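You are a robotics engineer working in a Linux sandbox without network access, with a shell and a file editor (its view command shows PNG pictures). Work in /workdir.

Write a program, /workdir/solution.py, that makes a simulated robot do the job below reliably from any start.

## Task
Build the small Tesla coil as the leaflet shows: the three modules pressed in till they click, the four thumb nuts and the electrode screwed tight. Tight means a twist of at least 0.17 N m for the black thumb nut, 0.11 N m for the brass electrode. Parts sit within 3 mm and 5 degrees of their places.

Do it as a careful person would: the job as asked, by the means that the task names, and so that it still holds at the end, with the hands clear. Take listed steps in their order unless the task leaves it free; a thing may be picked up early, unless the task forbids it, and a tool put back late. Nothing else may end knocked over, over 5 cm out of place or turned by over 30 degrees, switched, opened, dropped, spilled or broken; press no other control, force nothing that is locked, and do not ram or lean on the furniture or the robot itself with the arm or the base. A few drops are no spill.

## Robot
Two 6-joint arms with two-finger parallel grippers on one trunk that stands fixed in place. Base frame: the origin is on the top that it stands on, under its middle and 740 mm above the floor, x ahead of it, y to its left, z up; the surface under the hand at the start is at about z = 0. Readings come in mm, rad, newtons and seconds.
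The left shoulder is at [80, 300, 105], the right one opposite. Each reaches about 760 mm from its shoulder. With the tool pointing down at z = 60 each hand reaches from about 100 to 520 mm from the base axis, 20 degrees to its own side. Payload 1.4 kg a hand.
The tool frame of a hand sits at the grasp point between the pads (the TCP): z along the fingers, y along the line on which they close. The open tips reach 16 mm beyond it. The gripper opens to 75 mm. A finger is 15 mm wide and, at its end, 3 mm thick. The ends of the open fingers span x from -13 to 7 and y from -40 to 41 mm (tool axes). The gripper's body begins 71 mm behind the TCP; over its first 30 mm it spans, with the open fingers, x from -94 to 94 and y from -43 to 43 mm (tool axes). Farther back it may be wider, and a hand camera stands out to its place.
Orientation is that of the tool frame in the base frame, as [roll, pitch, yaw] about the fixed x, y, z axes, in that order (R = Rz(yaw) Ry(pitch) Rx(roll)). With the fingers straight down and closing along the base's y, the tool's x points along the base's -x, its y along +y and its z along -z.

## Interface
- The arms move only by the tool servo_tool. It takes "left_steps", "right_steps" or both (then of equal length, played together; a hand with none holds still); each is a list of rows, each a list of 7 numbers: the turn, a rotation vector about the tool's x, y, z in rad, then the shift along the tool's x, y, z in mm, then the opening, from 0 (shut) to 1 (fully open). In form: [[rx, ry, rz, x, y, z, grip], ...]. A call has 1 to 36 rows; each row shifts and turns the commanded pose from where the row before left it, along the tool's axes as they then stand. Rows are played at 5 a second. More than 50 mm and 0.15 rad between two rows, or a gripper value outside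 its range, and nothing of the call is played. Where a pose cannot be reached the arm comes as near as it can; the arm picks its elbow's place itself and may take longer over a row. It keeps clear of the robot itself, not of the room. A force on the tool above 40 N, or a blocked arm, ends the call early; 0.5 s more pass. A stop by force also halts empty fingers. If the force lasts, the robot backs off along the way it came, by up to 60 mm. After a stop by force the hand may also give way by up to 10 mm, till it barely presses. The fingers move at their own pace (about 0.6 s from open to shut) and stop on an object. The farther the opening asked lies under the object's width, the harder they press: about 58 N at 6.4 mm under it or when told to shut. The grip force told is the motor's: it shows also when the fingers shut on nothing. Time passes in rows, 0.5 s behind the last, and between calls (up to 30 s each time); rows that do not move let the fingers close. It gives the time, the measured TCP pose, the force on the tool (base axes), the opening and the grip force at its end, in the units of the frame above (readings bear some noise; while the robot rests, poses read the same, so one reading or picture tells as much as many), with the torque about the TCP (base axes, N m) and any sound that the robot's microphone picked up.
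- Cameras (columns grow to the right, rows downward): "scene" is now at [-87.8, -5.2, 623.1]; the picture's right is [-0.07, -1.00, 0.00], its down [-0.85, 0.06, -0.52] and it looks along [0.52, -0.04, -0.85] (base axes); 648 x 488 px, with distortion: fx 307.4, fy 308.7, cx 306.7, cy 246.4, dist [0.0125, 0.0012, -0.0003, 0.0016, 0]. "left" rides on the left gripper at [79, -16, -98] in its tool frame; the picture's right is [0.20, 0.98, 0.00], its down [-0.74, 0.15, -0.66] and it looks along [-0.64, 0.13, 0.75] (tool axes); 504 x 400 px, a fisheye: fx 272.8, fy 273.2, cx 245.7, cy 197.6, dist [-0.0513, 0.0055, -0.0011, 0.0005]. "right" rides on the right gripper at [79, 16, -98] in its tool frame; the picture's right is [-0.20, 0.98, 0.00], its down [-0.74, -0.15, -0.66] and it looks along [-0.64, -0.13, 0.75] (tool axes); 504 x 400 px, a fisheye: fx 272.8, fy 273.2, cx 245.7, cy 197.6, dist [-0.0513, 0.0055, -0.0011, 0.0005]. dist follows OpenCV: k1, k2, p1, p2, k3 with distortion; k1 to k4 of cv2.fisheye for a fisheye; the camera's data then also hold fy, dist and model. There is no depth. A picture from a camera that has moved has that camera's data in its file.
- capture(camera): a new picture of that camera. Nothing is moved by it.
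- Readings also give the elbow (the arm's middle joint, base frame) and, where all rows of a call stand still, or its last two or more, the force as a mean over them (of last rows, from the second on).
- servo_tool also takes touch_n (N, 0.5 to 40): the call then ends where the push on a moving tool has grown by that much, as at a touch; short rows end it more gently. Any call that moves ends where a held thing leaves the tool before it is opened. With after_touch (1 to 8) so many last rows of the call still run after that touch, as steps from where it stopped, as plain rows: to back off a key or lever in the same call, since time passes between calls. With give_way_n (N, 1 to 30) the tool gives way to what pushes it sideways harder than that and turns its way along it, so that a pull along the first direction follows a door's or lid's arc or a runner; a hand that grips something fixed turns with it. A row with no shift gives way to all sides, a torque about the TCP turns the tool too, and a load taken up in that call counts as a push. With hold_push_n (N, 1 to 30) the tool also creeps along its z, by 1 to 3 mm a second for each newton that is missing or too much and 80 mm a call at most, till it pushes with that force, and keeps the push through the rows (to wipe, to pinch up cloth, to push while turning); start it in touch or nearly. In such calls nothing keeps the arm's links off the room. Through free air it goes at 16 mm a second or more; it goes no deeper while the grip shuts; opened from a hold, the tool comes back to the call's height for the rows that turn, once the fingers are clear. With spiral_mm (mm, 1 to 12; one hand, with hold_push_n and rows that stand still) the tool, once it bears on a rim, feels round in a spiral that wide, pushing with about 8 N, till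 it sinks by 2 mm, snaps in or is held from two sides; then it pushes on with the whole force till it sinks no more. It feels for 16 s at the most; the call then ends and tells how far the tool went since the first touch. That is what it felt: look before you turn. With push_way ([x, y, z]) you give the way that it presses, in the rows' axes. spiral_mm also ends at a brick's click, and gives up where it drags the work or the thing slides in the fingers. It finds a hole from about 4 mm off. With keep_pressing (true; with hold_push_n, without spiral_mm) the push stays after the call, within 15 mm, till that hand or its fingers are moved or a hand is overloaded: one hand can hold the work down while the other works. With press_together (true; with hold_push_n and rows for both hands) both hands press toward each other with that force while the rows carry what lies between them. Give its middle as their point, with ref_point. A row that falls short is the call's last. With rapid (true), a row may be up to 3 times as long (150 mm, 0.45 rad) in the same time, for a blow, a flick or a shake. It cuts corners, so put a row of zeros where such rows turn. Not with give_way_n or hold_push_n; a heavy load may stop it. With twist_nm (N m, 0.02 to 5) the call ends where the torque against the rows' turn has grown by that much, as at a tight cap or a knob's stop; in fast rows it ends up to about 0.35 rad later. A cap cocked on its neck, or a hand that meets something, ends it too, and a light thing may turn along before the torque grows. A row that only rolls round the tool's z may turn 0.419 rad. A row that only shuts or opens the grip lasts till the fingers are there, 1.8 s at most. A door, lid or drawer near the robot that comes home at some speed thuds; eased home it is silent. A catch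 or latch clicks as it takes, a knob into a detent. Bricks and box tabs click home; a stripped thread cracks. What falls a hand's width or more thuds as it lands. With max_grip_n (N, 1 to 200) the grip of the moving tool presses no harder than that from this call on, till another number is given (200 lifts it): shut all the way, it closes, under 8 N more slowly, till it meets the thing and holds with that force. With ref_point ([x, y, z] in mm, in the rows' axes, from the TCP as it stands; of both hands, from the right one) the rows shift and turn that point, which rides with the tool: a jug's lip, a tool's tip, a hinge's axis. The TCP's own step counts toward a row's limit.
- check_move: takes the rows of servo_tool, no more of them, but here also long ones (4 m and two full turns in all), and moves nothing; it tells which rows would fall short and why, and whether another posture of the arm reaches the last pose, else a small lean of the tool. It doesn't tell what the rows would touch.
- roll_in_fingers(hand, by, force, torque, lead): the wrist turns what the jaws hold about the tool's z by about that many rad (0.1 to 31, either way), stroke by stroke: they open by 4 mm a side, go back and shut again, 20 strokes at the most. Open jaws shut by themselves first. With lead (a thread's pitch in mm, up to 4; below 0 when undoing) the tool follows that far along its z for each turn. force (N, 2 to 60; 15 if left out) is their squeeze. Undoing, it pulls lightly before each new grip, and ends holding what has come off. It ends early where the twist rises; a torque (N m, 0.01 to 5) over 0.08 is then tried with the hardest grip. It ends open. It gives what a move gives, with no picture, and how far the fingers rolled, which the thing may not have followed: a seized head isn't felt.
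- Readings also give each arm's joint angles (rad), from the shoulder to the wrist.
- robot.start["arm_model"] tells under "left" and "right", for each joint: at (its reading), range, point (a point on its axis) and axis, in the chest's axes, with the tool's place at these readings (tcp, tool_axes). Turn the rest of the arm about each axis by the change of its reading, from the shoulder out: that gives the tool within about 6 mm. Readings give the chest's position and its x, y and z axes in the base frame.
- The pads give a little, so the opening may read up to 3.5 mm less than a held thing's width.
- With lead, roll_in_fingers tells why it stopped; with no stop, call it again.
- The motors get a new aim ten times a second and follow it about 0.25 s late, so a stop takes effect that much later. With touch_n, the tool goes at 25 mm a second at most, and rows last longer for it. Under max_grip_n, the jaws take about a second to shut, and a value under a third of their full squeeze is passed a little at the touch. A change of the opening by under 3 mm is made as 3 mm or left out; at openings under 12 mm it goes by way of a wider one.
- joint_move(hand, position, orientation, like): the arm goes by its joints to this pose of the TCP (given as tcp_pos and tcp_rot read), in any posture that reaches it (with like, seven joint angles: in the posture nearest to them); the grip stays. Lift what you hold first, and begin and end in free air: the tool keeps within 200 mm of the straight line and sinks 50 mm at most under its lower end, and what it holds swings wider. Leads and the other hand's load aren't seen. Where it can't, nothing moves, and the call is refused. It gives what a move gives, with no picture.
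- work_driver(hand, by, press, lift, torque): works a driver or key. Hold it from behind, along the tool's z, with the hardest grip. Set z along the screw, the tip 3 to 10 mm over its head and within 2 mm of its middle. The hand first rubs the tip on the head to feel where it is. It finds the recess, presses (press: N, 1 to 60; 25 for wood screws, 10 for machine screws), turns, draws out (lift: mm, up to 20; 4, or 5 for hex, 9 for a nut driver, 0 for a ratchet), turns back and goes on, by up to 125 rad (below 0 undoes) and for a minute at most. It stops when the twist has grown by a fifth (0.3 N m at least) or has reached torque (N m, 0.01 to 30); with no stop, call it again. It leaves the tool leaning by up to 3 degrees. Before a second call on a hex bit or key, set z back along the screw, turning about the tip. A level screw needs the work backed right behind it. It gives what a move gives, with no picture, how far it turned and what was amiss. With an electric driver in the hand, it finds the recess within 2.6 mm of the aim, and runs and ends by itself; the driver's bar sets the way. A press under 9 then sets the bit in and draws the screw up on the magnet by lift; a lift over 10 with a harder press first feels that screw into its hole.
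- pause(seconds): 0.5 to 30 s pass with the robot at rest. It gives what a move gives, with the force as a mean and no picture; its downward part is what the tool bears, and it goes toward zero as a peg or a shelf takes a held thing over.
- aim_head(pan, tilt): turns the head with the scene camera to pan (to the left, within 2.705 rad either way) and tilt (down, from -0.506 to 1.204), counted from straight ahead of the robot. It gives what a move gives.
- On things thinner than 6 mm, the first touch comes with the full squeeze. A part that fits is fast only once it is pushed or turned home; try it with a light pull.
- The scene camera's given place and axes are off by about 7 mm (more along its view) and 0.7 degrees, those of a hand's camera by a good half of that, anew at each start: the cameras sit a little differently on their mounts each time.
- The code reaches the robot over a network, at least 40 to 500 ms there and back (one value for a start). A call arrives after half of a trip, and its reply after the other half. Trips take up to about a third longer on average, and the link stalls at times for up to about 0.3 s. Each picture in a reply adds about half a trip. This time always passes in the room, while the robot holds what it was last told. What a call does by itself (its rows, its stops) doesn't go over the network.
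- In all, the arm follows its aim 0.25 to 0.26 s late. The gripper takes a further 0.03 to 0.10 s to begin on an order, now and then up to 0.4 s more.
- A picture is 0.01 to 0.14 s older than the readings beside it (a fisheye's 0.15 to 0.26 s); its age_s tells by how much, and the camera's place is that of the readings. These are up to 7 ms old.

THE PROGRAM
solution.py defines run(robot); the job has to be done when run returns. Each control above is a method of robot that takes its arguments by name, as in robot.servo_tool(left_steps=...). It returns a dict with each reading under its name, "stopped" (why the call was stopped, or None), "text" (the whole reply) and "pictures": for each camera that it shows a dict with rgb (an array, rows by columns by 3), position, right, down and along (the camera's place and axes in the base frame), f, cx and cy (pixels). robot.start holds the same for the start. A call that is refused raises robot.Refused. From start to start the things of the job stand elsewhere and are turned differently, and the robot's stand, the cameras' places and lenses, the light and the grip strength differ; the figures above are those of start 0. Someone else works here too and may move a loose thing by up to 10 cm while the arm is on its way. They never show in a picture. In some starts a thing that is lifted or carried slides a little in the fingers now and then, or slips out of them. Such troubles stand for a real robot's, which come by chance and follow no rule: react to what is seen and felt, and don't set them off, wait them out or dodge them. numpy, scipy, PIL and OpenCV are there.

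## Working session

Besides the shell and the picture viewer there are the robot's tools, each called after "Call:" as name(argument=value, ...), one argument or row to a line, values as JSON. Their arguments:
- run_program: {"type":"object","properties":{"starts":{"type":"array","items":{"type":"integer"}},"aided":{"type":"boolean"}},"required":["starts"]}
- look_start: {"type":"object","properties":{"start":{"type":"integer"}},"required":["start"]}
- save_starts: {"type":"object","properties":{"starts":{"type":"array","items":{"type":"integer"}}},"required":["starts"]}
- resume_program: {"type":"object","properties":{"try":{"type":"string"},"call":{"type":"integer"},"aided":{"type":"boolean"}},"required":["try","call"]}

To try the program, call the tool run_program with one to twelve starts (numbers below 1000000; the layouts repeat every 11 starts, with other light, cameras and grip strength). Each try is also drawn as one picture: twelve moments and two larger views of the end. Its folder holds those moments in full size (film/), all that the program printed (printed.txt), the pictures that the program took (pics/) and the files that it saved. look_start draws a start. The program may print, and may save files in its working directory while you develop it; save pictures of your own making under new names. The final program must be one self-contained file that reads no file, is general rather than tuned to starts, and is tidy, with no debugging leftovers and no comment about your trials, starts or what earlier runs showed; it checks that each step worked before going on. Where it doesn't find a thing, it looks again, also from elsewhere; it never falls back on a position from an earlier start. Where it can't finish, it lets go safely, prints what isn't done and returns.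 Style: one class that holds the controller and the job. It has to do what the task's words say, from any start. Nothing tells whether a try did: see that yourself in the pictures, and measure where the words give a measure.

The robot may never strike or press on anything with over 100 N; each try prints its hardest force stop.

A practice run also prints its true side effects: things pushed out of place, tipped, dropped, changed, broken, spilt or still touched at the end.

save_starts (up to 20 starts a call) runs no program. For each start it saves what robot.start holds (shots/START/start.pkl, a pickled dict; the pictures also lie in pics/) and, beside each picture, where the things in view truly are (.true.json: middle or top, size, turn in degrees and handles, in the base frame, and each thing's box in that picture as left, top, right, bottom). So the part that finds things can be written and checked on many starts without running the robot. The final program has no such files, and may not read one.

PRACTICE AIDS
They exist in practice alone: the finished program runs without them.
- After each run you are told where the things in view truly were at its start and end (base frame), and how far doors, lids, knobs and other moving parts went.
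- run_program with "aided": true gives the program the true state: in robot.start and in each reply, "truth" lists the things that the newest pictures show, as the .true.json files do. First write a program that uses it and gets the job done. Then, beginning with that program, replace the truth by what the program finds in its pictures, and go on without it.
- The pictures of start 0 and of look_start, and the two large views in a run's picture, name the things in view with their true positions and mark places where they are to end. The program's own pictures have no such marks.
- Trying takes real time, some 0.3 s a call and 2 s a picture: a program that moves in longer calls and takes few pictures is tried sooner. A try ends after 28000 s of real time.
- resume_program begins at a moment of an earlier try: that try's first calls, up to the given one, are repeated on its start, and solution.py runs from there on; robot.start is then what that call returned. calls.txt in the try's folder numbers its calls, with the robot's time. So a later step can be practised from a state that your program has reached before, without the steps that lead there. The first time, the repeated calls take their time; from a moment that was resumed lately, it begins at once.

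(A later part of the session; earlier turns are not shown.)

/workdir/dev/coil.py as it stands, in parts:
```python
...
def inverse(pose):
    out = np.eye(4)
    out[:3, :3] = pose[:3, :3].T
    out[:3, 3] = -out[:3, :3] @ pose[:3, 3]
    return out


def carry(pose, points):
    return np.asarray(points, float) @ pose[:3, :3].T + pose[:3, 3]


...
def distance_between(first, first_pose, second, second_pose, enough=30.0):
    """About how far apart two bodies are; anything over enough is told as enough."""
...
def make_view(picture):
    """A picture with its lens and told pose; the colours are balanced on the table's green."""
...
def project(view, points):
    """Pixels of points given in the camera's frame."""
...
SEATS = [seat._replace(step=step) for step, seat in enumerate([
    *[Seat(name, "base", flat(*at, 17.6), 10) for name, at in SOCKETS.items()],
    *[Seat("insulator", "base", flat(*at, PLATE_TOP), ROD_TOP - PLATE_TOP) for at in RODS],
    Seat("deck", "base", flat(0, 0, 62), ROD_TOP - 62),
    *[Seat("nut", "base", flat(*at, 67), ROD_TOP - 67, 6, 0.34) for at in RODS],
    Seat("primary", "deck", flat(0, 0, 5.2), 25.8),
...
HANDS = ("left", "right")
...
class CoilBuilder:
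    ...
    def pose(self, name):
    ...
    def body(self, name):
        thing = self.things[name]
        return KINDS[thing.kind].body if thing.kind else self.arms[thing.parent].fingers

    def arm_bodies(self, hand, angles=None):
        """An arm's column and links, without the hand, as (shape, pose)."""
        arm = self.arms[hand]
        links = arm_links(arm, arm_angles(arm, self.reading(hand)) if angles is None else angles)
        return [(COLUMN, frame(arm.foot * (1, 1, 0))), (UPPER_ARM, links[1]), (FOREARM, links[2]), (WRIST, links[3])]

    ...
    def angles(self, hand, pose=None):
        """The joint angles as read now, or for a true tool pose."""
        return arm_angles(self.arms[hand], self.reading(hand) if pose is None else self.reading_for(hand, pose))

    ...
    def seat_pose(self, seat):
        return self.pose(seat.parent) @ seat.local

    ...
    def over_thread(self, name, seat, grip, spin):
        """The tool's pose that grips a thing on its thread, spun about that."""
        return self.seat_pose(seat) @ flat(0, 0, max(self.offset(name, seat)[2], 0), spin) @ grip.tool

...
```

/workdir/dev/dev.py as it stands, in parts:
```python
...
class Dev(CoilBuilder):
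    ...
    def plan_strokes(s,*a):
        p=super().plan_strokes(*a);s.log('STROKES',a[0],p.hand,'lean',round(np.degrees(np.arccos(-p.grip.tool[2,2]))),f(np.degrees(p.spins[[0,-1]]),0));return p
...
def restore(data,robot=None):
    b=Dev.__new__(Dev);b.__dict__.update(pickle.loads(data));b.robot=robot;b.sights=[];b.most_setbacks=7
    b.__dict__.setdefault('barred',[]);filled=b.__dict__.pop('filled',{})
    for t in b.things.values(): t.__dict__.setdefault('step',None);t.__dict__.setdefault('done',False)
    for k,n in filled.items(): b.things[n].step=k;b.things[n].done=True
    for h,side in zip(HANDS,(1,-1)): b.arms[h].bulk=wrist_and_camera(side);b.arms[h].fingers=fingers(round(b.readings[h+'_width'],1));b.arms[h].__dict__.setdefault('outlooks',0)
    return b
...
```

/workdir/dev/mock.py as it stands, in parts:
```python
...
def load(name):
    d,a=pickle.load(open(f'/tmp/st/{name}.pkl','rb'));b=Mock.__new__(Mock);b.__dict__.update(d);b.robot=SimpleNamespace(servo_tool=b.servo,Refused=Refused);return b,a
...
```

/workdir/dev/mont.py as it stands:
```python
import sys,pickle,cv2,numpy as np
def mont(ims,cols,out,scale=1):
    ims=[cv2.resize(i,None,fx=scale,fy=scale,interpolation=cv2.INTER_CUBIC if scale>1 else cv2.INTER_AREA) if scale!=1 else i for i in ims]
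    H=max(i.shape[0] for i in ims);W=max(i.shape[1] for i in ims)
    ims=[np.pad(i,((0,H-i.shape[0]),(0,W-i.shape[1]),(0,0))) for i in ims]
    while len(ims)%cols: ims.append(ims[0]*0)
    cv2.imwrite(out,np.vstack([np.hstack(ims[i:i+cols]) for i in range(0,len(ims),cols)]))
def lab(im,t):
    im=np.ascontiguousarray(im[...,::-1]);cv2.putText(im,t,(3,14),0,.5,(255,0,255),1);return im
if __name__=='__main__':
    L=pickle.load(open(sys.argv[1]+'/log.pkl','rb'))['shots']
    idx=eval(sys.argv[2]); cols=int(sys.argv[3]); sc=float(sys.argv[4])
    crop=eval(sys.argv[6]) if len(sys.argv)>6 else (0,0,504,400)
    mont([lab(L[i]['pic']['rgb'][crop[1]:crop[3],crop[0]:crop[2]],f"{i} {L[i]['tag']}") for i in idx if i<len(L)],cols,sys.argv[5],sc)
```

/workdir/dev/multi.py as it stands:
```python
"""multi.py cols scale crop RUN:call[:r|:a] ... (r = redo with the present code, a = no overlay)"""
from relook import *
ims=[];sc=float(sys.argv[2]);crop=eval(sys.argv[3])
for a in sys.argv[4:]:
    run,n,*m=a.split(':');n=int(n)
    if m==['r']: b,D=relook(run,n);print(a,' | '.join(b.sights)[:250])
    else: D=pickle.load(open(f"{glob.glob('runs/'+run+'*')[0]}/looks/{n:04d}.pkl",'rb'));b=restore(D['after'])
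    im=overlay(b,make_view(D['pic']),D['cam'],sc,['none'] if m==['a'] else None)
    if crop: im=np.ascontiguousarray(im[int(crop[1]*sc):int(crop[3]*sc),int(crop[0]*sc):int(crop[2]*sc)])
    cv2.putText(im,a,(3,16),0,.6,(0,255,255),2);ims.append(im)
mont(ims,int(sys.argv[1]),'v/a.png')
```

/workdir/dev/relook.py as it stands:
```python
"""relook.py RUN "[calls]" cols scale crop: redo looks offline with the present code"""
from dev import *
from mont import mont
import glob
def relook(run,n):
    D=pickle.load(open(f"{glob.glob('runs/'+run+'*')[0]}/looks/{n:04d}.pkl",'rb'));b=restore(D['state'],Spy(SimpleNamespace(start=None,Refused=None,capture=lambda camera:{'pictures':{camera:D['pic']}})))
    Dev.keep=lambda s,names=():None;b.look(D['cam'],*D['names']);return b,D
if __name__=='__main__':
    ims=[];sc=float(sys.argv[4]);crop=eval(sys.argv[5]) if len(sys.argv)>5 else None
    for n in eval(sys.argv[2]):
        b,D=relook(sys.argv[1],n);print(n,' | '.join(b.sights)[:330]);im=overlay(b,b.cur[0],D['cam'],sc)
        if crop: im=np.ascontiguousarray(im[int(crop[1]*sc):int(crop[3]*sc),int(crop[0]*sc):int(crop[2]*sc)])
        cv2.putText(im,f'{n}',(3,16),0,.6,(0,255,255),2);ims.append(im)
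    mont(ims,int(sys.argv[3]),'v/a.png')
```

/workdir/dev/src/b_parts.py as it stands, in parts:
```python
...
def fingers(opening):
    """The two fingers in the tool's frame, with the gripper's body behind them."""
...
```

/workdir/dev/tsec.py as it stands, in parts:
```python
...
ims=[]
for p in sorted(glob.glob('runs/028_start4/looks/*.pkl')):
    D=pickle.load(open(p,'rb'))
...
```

```bash
cd /workdir; sed -n '/^#22[3-9] /p;/^#23[0-2] /p' runs/028_start4/log.txt | cut -c1-230; cat > dev/tsec2.py <<'E'
from dev import *
b=restore(open('runs/028_start4/ck_213.pkl','rb').read(),None)
Dev.log=lambda s,*a:print(*a)
seat=SEATS[8];p=b.plan_strokes('nut 4',seat,HANDS)
for spin in p.spins[::2]:
    tool=b.over_thread('nut 4',seat,p.grip,spin);a=b.angles(p.hand,tool)
    sec=(b.body('secondary'),b.pose('secondary'))
    print(round(np.degrees(spin)),[round(distance_between(*x,*sec,60),1) for x in [(fingers(38),tool),(b.arms[p.hand].bulk,tool)]+b.arm_bodies(p.hand,a)])
print(b.pose('secondary')[:3,3],b.seat_pose(seat)[:3,3])
E
python3 dev/tsec2.py; python3 dev/multi.py 3 1.0 None 028_start4:218 028_start4:225 028_start4:232
```

```text
#223 t542 servo r 15 {'rapid': True, 'max_grip_n': 35, 'twist_nm': 0.201} d [1.3 0.0 -0.1][3.6 -0.4 136.3] miss [0.1 -1.6 -0.5] F [-4 -1 -2] M [-0.03 -0.08 0.04] w 23.9 g 31.6 
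#224 t545 servo r 11 {'rapid': True} d [-1.1 -0.9 0.5][-3.4 0.5 -136.6] miss [0.0 1.1 1.0] F [2 1 0] M [-0.04 0.04 -0.05] w 38.9 g 0.1 
#225 t545 LOOK right nut 4 : rig m0.53 n153 s0.1 [-0.0 0.0 0.0][0.0 -0.0 0.0] | nut4 m0.32 n132 s0.5 [0.3 0.0 -0.1][-0.0 -0.0 0.0] | dec m0.57 n173 s1.3 [-0.2 0.1 -0.5][-0.2 -0.0 -0.0] | bas!NO m0.19 n105 s0.6 [-0.1 0.1 0.1][-0.0 
#226 t550 servo r 15 {'rapid': True, 'max_grip_n': 35, 'twist_nm': 0.201} d [1.3 1.1 -0.4][2.8 -1.0 136.7] miss [0.5 -1.2 0.9] F [5 0 2] M [-0.08 0.32 0.03] w 23.3 g 31.8 
#227 t553 servo r 11 {'rapid': True} d [-2.0 -1.7 -1.7][-3.4 1.0 -136.3] miss [-0.7 0.4 -0.5] F [0 0 0] M [-0.04 -0.02 -0.02] w 38.3 g 0.0 
#228 t558 servo r 15 {'rapid': True, 'max_grip_n': 35, 'twist_nm': 0.201} d [1.8 2.2 -0.4][3.9 -0.1 136.0] miss [0.1 -1.0 -1.3] F [3 -0 -1] M [-0.03 0.06 0.05] w 23.9 g 31.1 
#229 t562 servo r 11 {'rapid': True} d [-1.3 -1.9 2.2][-3.5 0.3 -136.3] miss [-0.2 0.7 1.9] F [-1 0 -1] M [0.01 -0.03 -0.03] w 37.9 g 0.1 
#230 t566 servo r 15 {'rapid': True, 'max_grip_n': 35, 'twist_nm': 0.201} d [1.6 1.7 -0.9][3.0 -1.3 136.5] miss [0.4 -1.2 0.6] F [-2 -2 0] M [-0.14 -0.11 0.06] w 23.3 g 30.7 
#231 t569 servo r 11 {'rapid': True} d [-1.7 0.3 -3.0][-3.5 1.3 -136.3] miss [-0.3 2.7 -1.4] F [3 1 0] M [0.06 0.05 -0.05] w 38.3 g 0.2 
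#232 t569 LOOK right nut 4 : rig m0.53 n149 s0.1 [-0.0 -0.0 0.0][0.0 -0.0 -0.0] | nut4!NO m0.20 n132 s0.5 [0.1 0.2 0.2][-0.0 -0.0 0.0] | dec m0.57 n177 s1.5 [-0.1 0.2 -0.8][-0.1 -0.1 -0.0] | bas!NO m0.22 n105 s0.5 [-0.1 0.1 0.0][0
STROKES nut 4 right lean 10 [210 -15]
210 [np.float64(8.6), np.float64(47.4), 60, 60, 60, 60]
195 [np.float64(12.1), np.float64(50.3), 60, 60, 60, 60]
180 [np.float64(13.4), np.float64(51.0), 60, 60, 60, 60]
165 [np.float64(9.7), np.float64(51.6), 60, 60, 60, 60]
150 [np.float64(3.9), np.float64(52.2), 60, 60, 60, 60]
135 [np.float64(3.8), np.float64(53.0), 60, 60, 60, 60]
120 [np.float64(8.7), np.float64(53.9), 60, 60, 60, 60]
105 [np.float64(12.7), np.float64(55.8), 60, 60, 60, 60]
90 [np.float64(10.2), np.float64(55.2), 60, 60, 60, 60]
75 [np.float64(7.1), np.float64(54.0), 60, 60, 60, 60]
60 [np.float64(2.1), np.float64(52.3), 60, 60, 60, 60]
45 [np.float64(4.4), np.float64(51.6), 60, 60, 60, 60]
30 [np.float64(11.2), np.float64(51.6), 60, 60, 60, 60]
15 [np.float64(12.4), np.float64(51.1), 60, 60, 60, 60]
0 [np.float64(10.3), np.float64(49.4), 60, 60, 60, 60]
-15 [np.float64(8.4), np.float64(46.0), 60, 60, 60, 60]
[ 410.9 -205.8   -0.1] [ 348.2 -225.6   66.7]
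```

View /workdir/v/a.png

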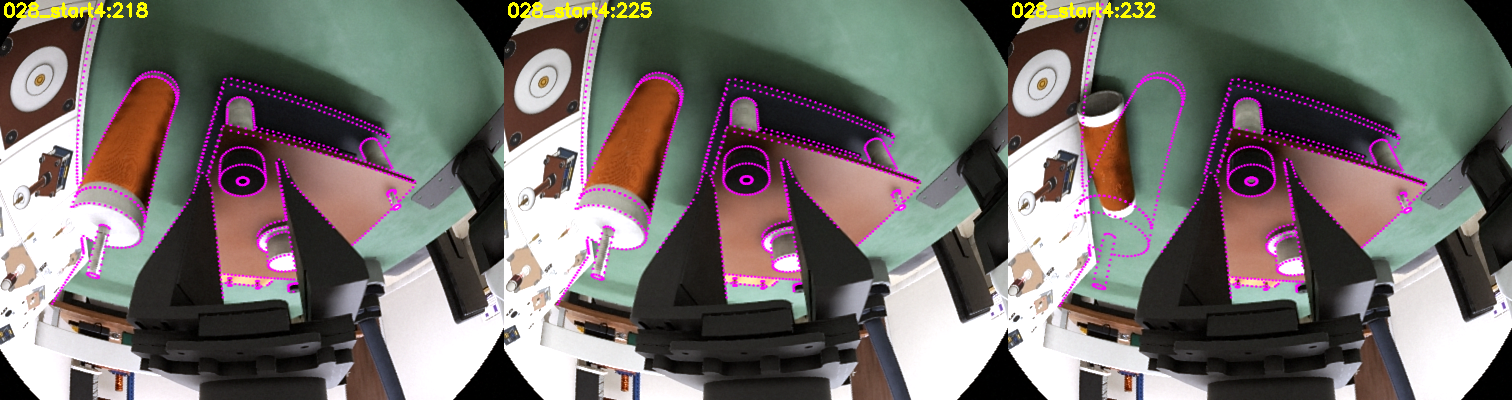

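```bash
cd /workdir; cat > dev/ttime.py <<'E'
import re,sys,collections,glob
L=open(glob.glob(f'runs/{sys.argv[1]}*/log.txt')[0]).read().splitlines()
T=collections.defaultdict(lambda:[0,0,0]);last=0;prev='';seen=set()
ct={int(l.split()[0]):float(l.split()[1]) for l in open(glob.glob(f'runs/{sys.argv[1]}*/calls.txt')[0]) if l.split()[0].isdigit()}
for l in L:
    m=re.match(r'#(\d+) t(\d+) (\w+) (\S+) (\S+)',l)
    if not m: continue
    n=int(m[1])
    if n in seen or m[3] not in('servo','LOOK') or n not in ct: continue
    seen.add(n);dt=ct[n]-ct.get(n-1,0)
    if m[3]=='LOOK': k='look '+('scene' if m[4]=='scene' else 'hand');rows=0
    else:
        rows=int(m[5])
        k='stroke grip35' if "'max_grip_n': 35" in l else 'stroke tight' if 'twist_nm' in l else 'stroke back' if 'rapid' in l else 'spiral' if 'spiral' in l else 'press' if 'hold_push' in l else 'grip' if 'max_grip' in l else 'touch' if 'touch_n' in l else 'travel' if rows>4 else 'glide'
        k+=' after look' if prev.startswith('look') else ''
    T[k][0]+=1;T[k][1]+=dt;T[k][2]+=rows;prev=k
for k,v in sorted(T.items(),key=lambda kv:-kv[1][1]): print(f'{k:28s} n {v[0]:4d} t {v[1]:6.0f} each {v[1]/v[0]:5.2f} rows {v[2]/v[0]:.1f}')
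E
python3 dev/ttime.py 028_start5; sed -n '/^#8[2-9] /p;/^#9[0-9] /p;/^#10[0-4] /p' runs/028_start5/log.txt | cut -c1-150
```

```text
travel                       n   47 t    229 each  4.86 rows 18.8
stroke back                  n   82 t    192 each  2.34 rows 7.4
travel after look            n   26 t    191 each  7.35 rows 22.8
stroke grip35                n   44 t    183 each  4.15 rows 13.7
glide after look             n   69 t    108 each  1.57 rows 1.3
touch after look             n   54 t    106 each  1.96 rows 2.1
spiral                       n    8 t    102 each 12.72 rows 3.0
glide                        n   68 t     76 each  1.12 rows 2.0
press                        n   24 t     65 each  2.71 rows 10.3
stroke tight after look      n   23 t     55 each  2.39 rows 29.6
press after look             n    9 t     38 each  4.21 rows 14.3
stroke grip35 after look     n    7 t     29 each  4.09 rows 11.0
look hand                    n  193 t     24 each  0.12 rows 0.0
grip after look              n   12 t     18 each  1.47 rows 1.0
stroke tight                 n    2 t     13 each  6.45 rows 29.5
touch                        n   13 t     12 each  0.89 rows 1.8
grip                         n    8 t     11 each  1.41 rows 1.0
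look scene                   n   21 t      9 each  0.41 rows 0.0
#82 t170 LOOK scene : 
#82 t170 PLAN insulator 4 ('right', '1.8', 'lean', 30, 'w', 18, '[59 41 53 59 -4 -7]', '[26 -3 112 45 -7 -11]') 0.8s
#83 t180 servo l 32  d [7.6 350.8 339.8][-54.9 -61.2 67.1] miss [0.3 -1.1 0.5] F [-0 2 2] M [0.06 0.05 -0.03] w 44.3 g 0.1 
#84 t187 servo r 30  d [33.2 460.4 -309.7][-25.9 41.3 64.8] miss [-0.2 0.6 1.6] F [-1 -2 -1] M [-0.06 0.01 -0.04] w 40.0 g 0.0 
#85 t187 LOOK right insulator 4 : rig m0.75 n140 s0.3 [0.0 -0.0 0.0][-0.0 -0.0 -0.0] | ins4 m0.69 n104 s0.5 [-0.2 -0.7 -0.3][0.0 0.1 -0.1] | rac m0.53
#86 t188 servo r 2 {'touch_n': 15} d [0.6 -1.2 -19.4][-0.2 0.2 0.2] miss [0.4 -0.8 -2.7] F [4 6 1] M [-0.06 0.02 -0.05] w 40.0 g 0.2 
#87 t188 LOOK right insulator 4 : rig m0.79 n142 s0.4 [0.0 0.0 0.0][-0.0 0.0 -0.0] | ins4 m0.64 n122 s2.5 [2.4 0.8 0.3][0.1 0.0 0.2] | rac m0.55 n132 
#88 t190 servo r 2 {'touch_n': 15} d [0.7 0.6 -24.3][0.6 -0.0 0.2] miss [-0.6 -0.5 0.2] F [2 5 0] M [-0.05 0.00 -0.04] w 40.0 g 0.1 
#89 t190 LOOK right insulator 4 : rig m0.79 n141 s0.4 [0.0 0.0 0.0][-0.0 0.0 -0.0] | ins4 m0.49 n96 s2.3 [0.0 -1.0 -0.7][0.0 -0.0 -0.1] | rac m0.57 n1
#90 t192 servo r 1 {'max_grip_n': 200} d [-0.5 0.1 -1.2][0.1 -0.3 0.2] miss [-0.5 0.1 -1.2] F [2 5 1] M [-0.03 0.04 -0.03] w 16.1 g 54.0 
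#91 t193 servo r 3  d [1.1 1.2 42.9][0.4 -0.2 -0.0] miss [0.9 1.4 0.9] F [-3 -4 -3] M [0.04 -0.01 0.01] w 16.1 g 53.9 
#92 t197 servo r 14  d [21.3 -304.6 47.0][-0.7 1.4 -29.6] miss [2.6 0.5 1.0] F [3 2 2] M [-0.01 -0.01 -0.05] w 16.1 g 54.0 
#93 t197 LOOK right base insulator 4 : bas m0.58 n318 s1.0 [-0.1 -1.4 -0.2][-0.1 0.1 -0.1] | bas~W m0.58 n318 s0.4 [-0.1 -1.4 -0.1][-0.1 0.1 -0.0] | i
#94 t199 servo r 2  d [-6.4 -2.6 -16.5][-0.3 0.4 0.0] miss [-2.7 -0.7 -0.6] F [4 1 2] M [-0.02 0.02 0.03] w 16.1 g 53.3 
#95 t200 servo r 1  d [1.9 0.6 0.5][0.3 -0.6 -0.1] miss [-0.8 -0.1 -0.1] F [-2 -1 -1] M [-0.01 0.04 0.02] w 16.1 g 53.9 
#96 t200 LOOK right base insulator 4 : bas m0.55 n345 s1.2 [0.4 0.5 0.0][-0.0 0.0 -0.0] | bas~W m0.56 n338 s0.7 [0.6 0.9 -0.3][-0.0 0.0 -0.1] | ins4 m
#97 t201 servo r 1  d [2.1 1.3 -3.6][-0.5 -0.3 -0.1] miss [1.0 0.6 1.1] F [0 -1 2] M [-0.03 0.04 0.04] w 16.1 g 54.3 
#98 t202 servo r 1  d [0.0 -1.3 -0.8][0.4 0.4 -0.2] miss [1.0 -0.7 0.3] F [2 -0 1] M [-0.05 0.04 -0.01] w 16.1 g 54.0 
#99 t203 servo r 1  d [-1.0 1.2 -0.5][-0.1 0.1 0.2] miss [0.0 0.5 -0.2] F [-2 -2 -2] M [-0.01 0.03 0.02] w 16.1 g 54.0 
#100 t203 LOOK right base insulator 4 : bas m0.55 n330 s2.8 [-0.7 0.6 -0.1][-0.0 0.1 0.1] | bas~W m0.56 n327 s0.9 [-0.7 1.3 -0.3][-0.0 0.0 0.2] | ins4
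#101 t210 servo r 27 {'hold_push_n': 3} d [-1.2 -0.4 -45.6][0.2 -0.3 -0.0] miss [-1.2 -0.4 -45.6] F [1 -0 2] M [0.01 0.06 0.02] w 16.1 g 53.9 
#102 t213 servo r 12 {'hold_push_n': 3} d [0.1 0.3 -21.0][-0.0 0.0 -0.0] miss [0.1 0.3 -21.0] F [1 0 2] M [-0.01 0.04 -0.03] w 16.1 g 54.0 
#102 t213 LOWER insulator 4 [0.3 0.5 69.9] -> [0.2 0.5 3.4] tilt [0.5 0.3 -0.0] True
#103 t215 servo r 5  d [-1.2 1.3 57.2][-0.4 0.1 0.3] miss [-2.0 1.6 -3.7] F [0 0 -3] M [0.08 -0.06 0.06] w 31.3 g 0.1 
#104 t215 LOOK right insulator 4 : rig m0.65 n156 s0.5 [0.0 0.0 0.0][-0.0 0.0 0.0] | ins4 m0.61 n94 s1.3 [-0.2 0.8 0.1][-0.0 -0.2 0.0] | bas m0.57 n30
#104 t215 ===== fill 3 insulator 4 [-0.0 -0.0 -0.4] real 7.3min 
```

```bash
cd /workdir; cat > dev/tslide.py <<'E'
import re,sys,glob
for p in sorted(glob.glob(f'runs/{sys.argv[1]}*/log.txt')):
    print('==',p)
    for l in open(p):
        if ' LOOK ' not in l or 'scene' in l: continue
        head,rest=l.split(':',1);names=head.split()[4:]
        S=[re.match(r'(\S+) m(\S+) n(\S+) s(\S+) (.*)',x.strip()) for x in rest.split('|')]
        S=[m for m in S if m]
        for a,b in zip(S,S[1:]):
            if '~W' in b[1] and (float(b[2])>float(a[2])+0.13 or 'NO' in a[1]): print(head,'|',a[0][:70],'|',b[0][:80])
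        if names and names[0] in('base','deck','secondary') and len(names)>1:
            for m in S:
                if m[1][:3]==names[1][:3] and float(m[4])>3.3 and '~' not in m[1]: print(head,'STRAIN',m[0][:80])
E
python3 dev/tslide.py 028 | cut -c1-230
```

```text
== runs/028_start2/log.txt
#216 t437 LOOK right base nut 4  | nut4 m0.28 n76 s0.7 [0.2 0.1 0.2][-0.1 0.2 0.0] | nut4~W m0.61 n88 s2.7 [2.5 1.4 -6.6][-6.7 11.9 -0.1]
#268 t563 LOOK left base nut 2  | nut2 m0.49 n102 s0.5 [0.2 0.2 -0.3][0.1 0.2 0.0] | nut2~W m0.64 n98 s2.1 [4.7 -3.3 -4.7][-0.1 -0.1 0.0]
#333 t720 LOOK left base nut 1  | bas!NO m0.23 n51 s0.2 [-0.1 -0.1 -0.0][0.0 0.0 -0.0] | bas~W m0.26 n64 s0.4 [-4.4 -1.7 -0.0][-0.0 -0.0 1.1]
#419 t907 LOOK left base nut 1  | nut1 m0.41 n106 s0.8 [0.4 -0.6 0.3][0.4 0.3 -0.0] | nut1~W m0.56 n101 s2.5 [4.3 -4.9 -5.0][-5.6 -3.3 -0.0]
== runs/028_start3/log.txt
#60 t126 LOOK right bridge  | bri!NO m0.21 n257 s1.0 [-2.9 9.3 -0.1][0.1 0.0 -0.0] | bri~W!NO m0.20 n254 s0.3 [2.2 -5.2 0.0][0.0 -0.0 0.4]
#91 t221 LOOK right bridge  | bri!NO m0.09 n227 s0.4 [0.5 2.2 -0.2][-0.0 0.0 1.0] | bri~W!NO m0.18 n288 s3.5 [10.3 5.1 -0.0][-0.0 0.0 45.0]
#97 t238 LOOK right bridge  | bri!NO m0.12 n237 s1.7 [3.8 -1.4 -0.0][0.0 -0.0 -10.7] | bri~W!NO m0.21 n278 s3.5 [10.4 5.8 0.0][0.0 0.0 45.4]
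#103 t255 LOOK right bridge  | bri!NO m0.09 n242 s1.7 [0.9 0.2 0.0][0.0 -0.0 -10.6] | bri~W!NO m0.17 n211 s4.3 [73.0 11.1 0.2][0.0 0.0 9.7]
== runs/028_start4/log.txt
#311 t768 LOOK right base nut 1  | nut1 m0.35 n105 s0.5 [-0.2 -0.3 -0.1][0.1 -0.2 0.0] | nut1~W m0.52 n102 s2.0 [2.1 0.2 1.1][4.7 -11.2 -0.0]
#413 t1008 LOOK left base nut 2  | nut2 m0.44 n104 s0.2 [-0.0 -0.1 0.1][0.1 0.0 -0.0] | nut2~W m0.60 n99 s2.1 [1.2 -4.7 -1.7][-10.8 -1.5 0.1]
#486 t1175 LOOK right secondary  | sec!NO m0.13 n143 s2.5 [-0.3 7.7 0.1][0.0 0.0 0.0] | sec~W!NO m0.20 n139 s1.5 [-4.4 21.2 -0.1][0.0 0.0 0.0]
== runs/028_start5/log.txt
#173 t376 LOOK left base insulator 1  | bas!NO m0.58 n488 s6.4 [1.7 1.4 -0.6][0.1 -0.0 -0.0] | bas~W m0.59 n488 s1.4 [1.8 2.2 -0.4][0.0 0.0 0.1]
#304 t656 LOOK left base nut 4  | nut4 m0.45 n112 s1.1 [0.6 -0.6 0.5][0.6 0.5 -0.0] | nut4~W m0.59 n99 s1.8 [4.2 -4.3 -3.5][-0.5 -0.3 0.0]
#375 t829 LOOK left base nut 1  | bas m0.28 n19 s0.2 [-0.1 -0.0 -0.0][0.0 -0.0 0.0] | bas~W m0.67 n18 s0.2 [-1.9 1.7 0.0][0.0 0.0 0.0]
```

```bash
cd /workdir; python3 dev/multi.py 4 2.2 "(130,70,310,250)" 028_start2:216:a 028_start2:216 028_start2:268:a 028_start2:268 028_start4:311:a 028_start4:311 028_start5:304:a 028_start5:304  028_start5:375:a 028_start5:375 028_start5:378:a 028_start5:378; sed -n '/^#21[0-9] /p;/^#22[0-3] /p' runs/028_start2/log.txt | cut -c1-250
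```

```text
#210 t428 LOOK right nut 4 : rig m0.76 n154 s0.3 [0.0 -0.0 0.0][-0.0 0.0 -0.0] | nut4 m0.51 n75 s1.9 [0.3 -0.8 -0.5][0.1 -0.0 0.0] | nut4~W m0.51 n74 s0.5 [-0.6 -1.9 -0.2][0.0 -0.0 0.0] | rac m0.41 n376 s1.9 [0.3 -0.4 0.0][-0.0 0.1 -0.0] | nut2 m0.77
#211 t430 servo r 1 {'max_grip_n': 200} d [0.4 0.1 -0.2][-0.0 -0.1 -0.1] miss [0.4 0.1 -0.2] F [-1 -3 0] M [-0.02 0.02 0.02] w 23.0 g 56.0 
#212 t431 servo r 2  d [-1.7 -0.7 27.4][-0.1 0.0 0.1] miss [-1.7 -0.2 -4.4] F [-0 1 -2] M [0.05 0.01 -0.01] w 23.0 g 55.9 
#213 t436 servo r 17  d [-24.8 -370.4 71.2][-0.5 0.5 -30.6] miss [0.4 -0.5 0.2] F [2 2 2] M [-0.02 0.00 -0.06] w 23.0 g 55.9 
#214 t436 LOOK right base nut 4 : bas m0.36 n70 s1.7 [-1.5 -1.6 -0.4][-0.0 0.0 0.2] | bas~W m0.33 n72 s0.4 [-3.9 -2.5 -0.2][-0.0 -0.0 -0.9] | nut4 m0.38 n72 s2.9 [1.0 1.0 2.8][-0.4 0.6 0.0] | nut4~W m0.49 n59 s1.1 [2.8 1.6 1.9][-2.5 4.3 0.0] | dec m0
#215 t437 servo r 2  d [-3.2 -0.5 -16.0][0.1 -0.3 0.1] miss [-0.7 0.4 1.6] F [1 0 2] M [-0.05 0.04 0.00] w 23.0 g 56.0 
#216 t437 LOOK right base nut 4 : bas m0.33 n106 s1.5 [-0.3 0.7 0.2][0.0 0.0 0.0] | bas~W m0.39 n105 s0.6 [0.2 2.2 0.2][0.0 -0.0 -0.0] | nut4 m0.28 n76 s0.7 [0.2 0.1 0.2][-0.1 0.2 0.0] | nut4~W m0.61 n88 s2.7 [2.5 1.4 -6.6][-6.7 11.9 -0.1] | dec m0.5
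#217 t440 servo r 6  d [-7.1 -3.9 -3.2][7.0 -12.0 -0.2] miss [0.1 -0.1 -2.3] F [2 2 0] M [-0.05 0.03 0.00] w 23.0 g 56.2 
#218 t440 LOOK right base nut 4 : bas m0.36 n178 s1.2 [-0.1 -0.1 0.5][0.0 -0.0 -0.1] | bas~W m0.36 n176 s0.9 [-0.1 -0.3 0.5][0.0 -0.0 -0.2] | nut4 m0.55 n92 s1.0 [0.5 0.3 -0.3][0.1 0.0 -0.0] | nut4~W m0.54 n57 s1.6 [1.3 1.0 2.8][-4.6 7.8 -0.1] | dec 
#219 t442 servo r 1  d [0.5 0.4 3.4][0.3 -0.5 0.3] miss [1.2 0.8 0.3] F [0 1 -3] M [0.03 -0.04 -0.03] w 23.0 g 56.2 
#220 t442 servo r 1  d [-1.1 -0.6 0.8][-0.3 0.1 -0.1] miss [0.1 0.2 1.1] F [2 0 -1] M [0.04 -0.03 -0.02] w 23.0 g 55.7 
#221 t445 servo r 8 {'hold_push_n': 3} d [2.4 1.5 -10.5][0.4 -0.7 -0.1] miss [2.4 1.5 -10.5] F [2 0 3] M [0.01 0.04 -0.01] w 23.0 g 56.1 
#221 t445 LOWER nut 4 [-0.2 0.2 18.1] -> [-2.4 2.6 7.8] tilt [0.9 0.6 -0.0] True
#222 t446 servo r 3  d [-0.7 -0.9 27.2][-0.4 0.8 -0.0] miss [-0.8 -0.7 -4.6] F [1 1 -2] M [0.01 -0.04 0.02] w 38.1 g 0.2 
#223 t446 LOOK right nut 4 : rig m0.91 n141 s0.8 [-0.1 0.1 -0.0][0.0 0.0 -0.0] | nut4 m0.42 n89 s0.9 [0.1 -0.4 0.5][-0.0 0.0 -0.0] | dec m0.50 n212 s1.3 [0.5 0.3 0.2][-0.1 -0.0 -0.0] | bas m0.42 n89 s0.6 [-0.0 0.1 0.0][0.0 0.0 -0.1] | tor m0.51 n37 s
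#223 t446 ===== fill 8 nut 4 [0.2 0.1 6.2] real 16.1min 
#223 t446 STROKES nut 4 right lean 0 [248 15]
```

View /workdir/v/a.png

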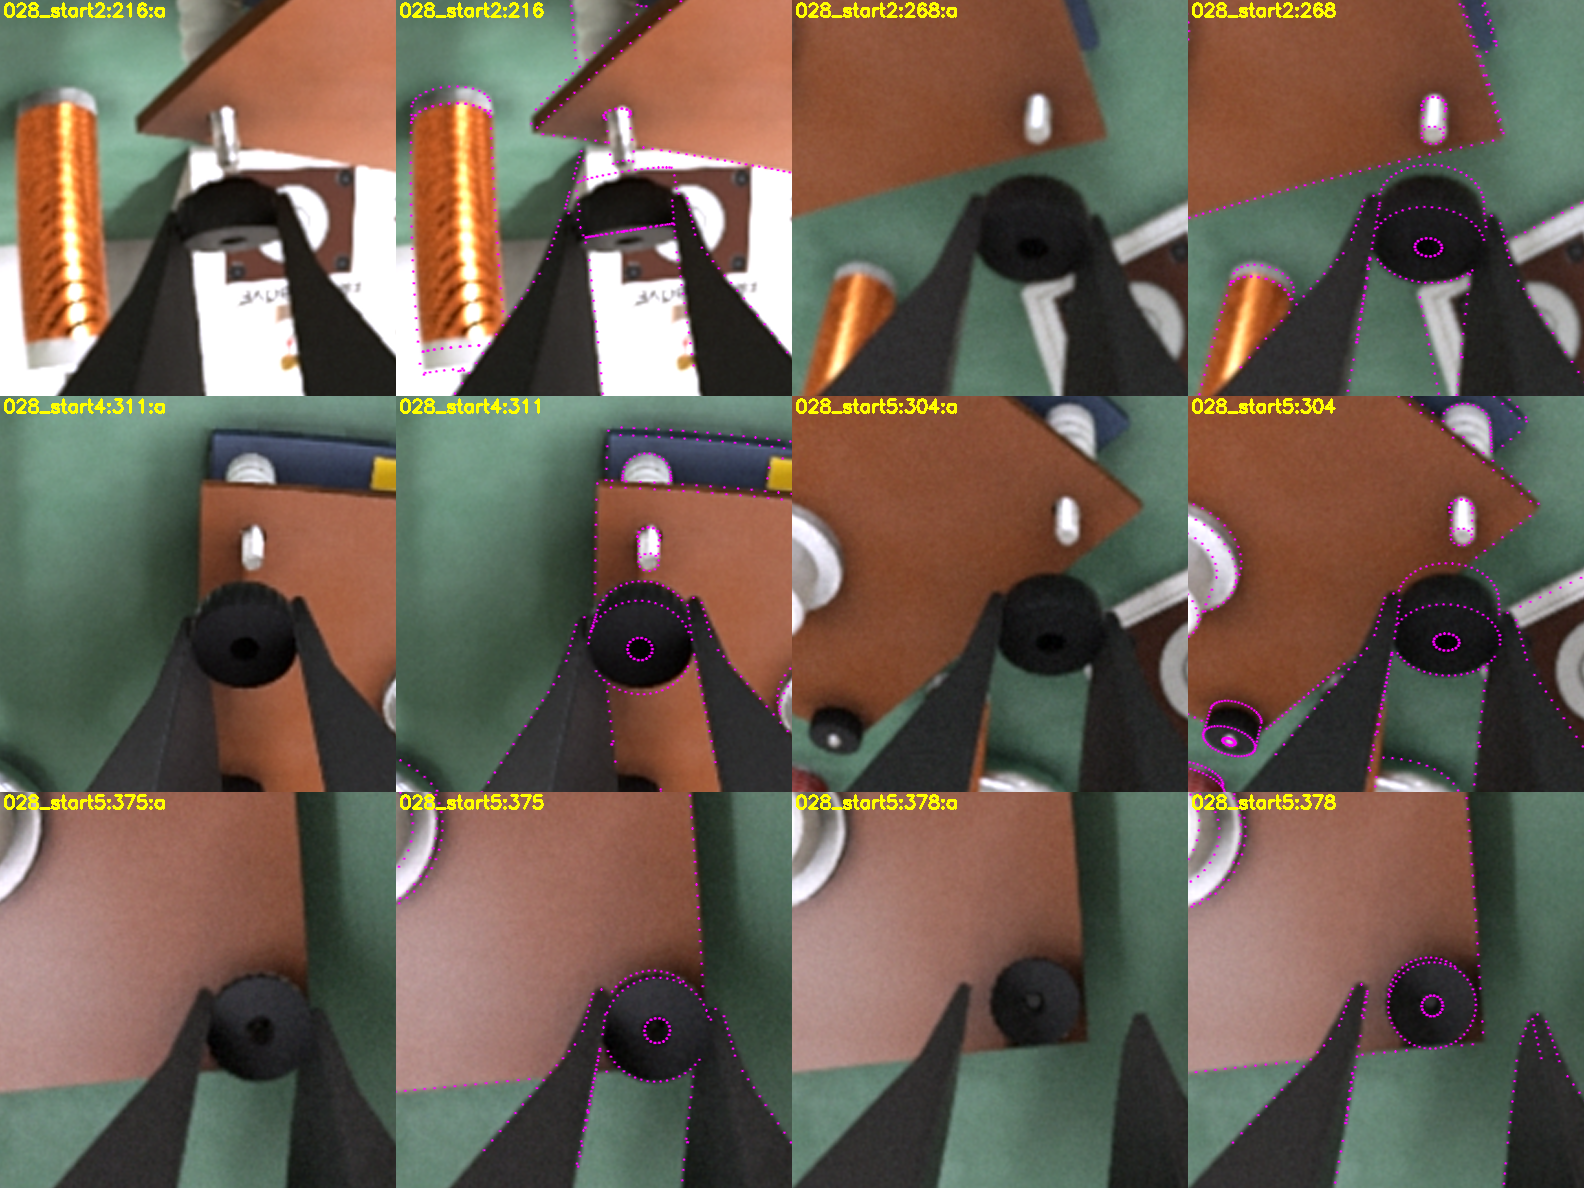

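```bash
cd /workdir; cat > dev/tbr.py <<'E'
from dev import *
import glob
from mont import mont
ims=[];L=[]
for run in sorted(glob.glob('runs/0[12][0-9]_start*')):
    got=[]
    for p in sorted(glob.glob(run+'/looks/*.pkl'))[:60]:
        D=pickle.load(open(p,'rb'))
        if 'bridge' in D['names']: got.append((p,D))
    if got: print(run,[int(p[-8:-4]) for p,_ in got])
    if got and run[5:8] in('028','027','026','025','010'):
        for p,D in [got[0],got[min(2,len(got)-1)],got[min(4,len(got)-1)]]:
            try: b=restore(D['after'])
            except Exception as e: print(e);break
            v=make_view(D['pic']);c=project(v,carry(inverse(b.pose(D['cam']+' camera'))@b.pose('bridge'),(0,0,20))).astype(int)
            im=cv2.getRectSubPix(np.clip(v.rgb,0,255).astype(np.uint8),(130,130),tuple(map(float,c)));im=cv2.resize(im,None,fx=2,fy=2,interpolation=cv2.INTER_CUBIC)[...,::-1].copy()
            cv2.putText(im,run[5:]+':'+p[-7:-4],(3,16),0,.5,(0,255,255),1);ims.append(im)
mont(ims[-24:],6,'v/a.png')
E
python3 dev/tbr.py
```

```text
runs/010_start0 [46, 50, 54]
runs/010_start1 [41, 43, 45, 49, 51, 53, 57]
runs/011_start1 [56, 63]
runs/028_start2 [67, 69, 71, 75, 77, 79, 84]
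runs/028_start3 [60, 66, 68, 70, 91, 97, 103]
runs/028_start4 [60, 62, 64, 69, 71, 73, 78]
runs/028_start5 [59, 61, 63, 68, 71, 73, 81]
```

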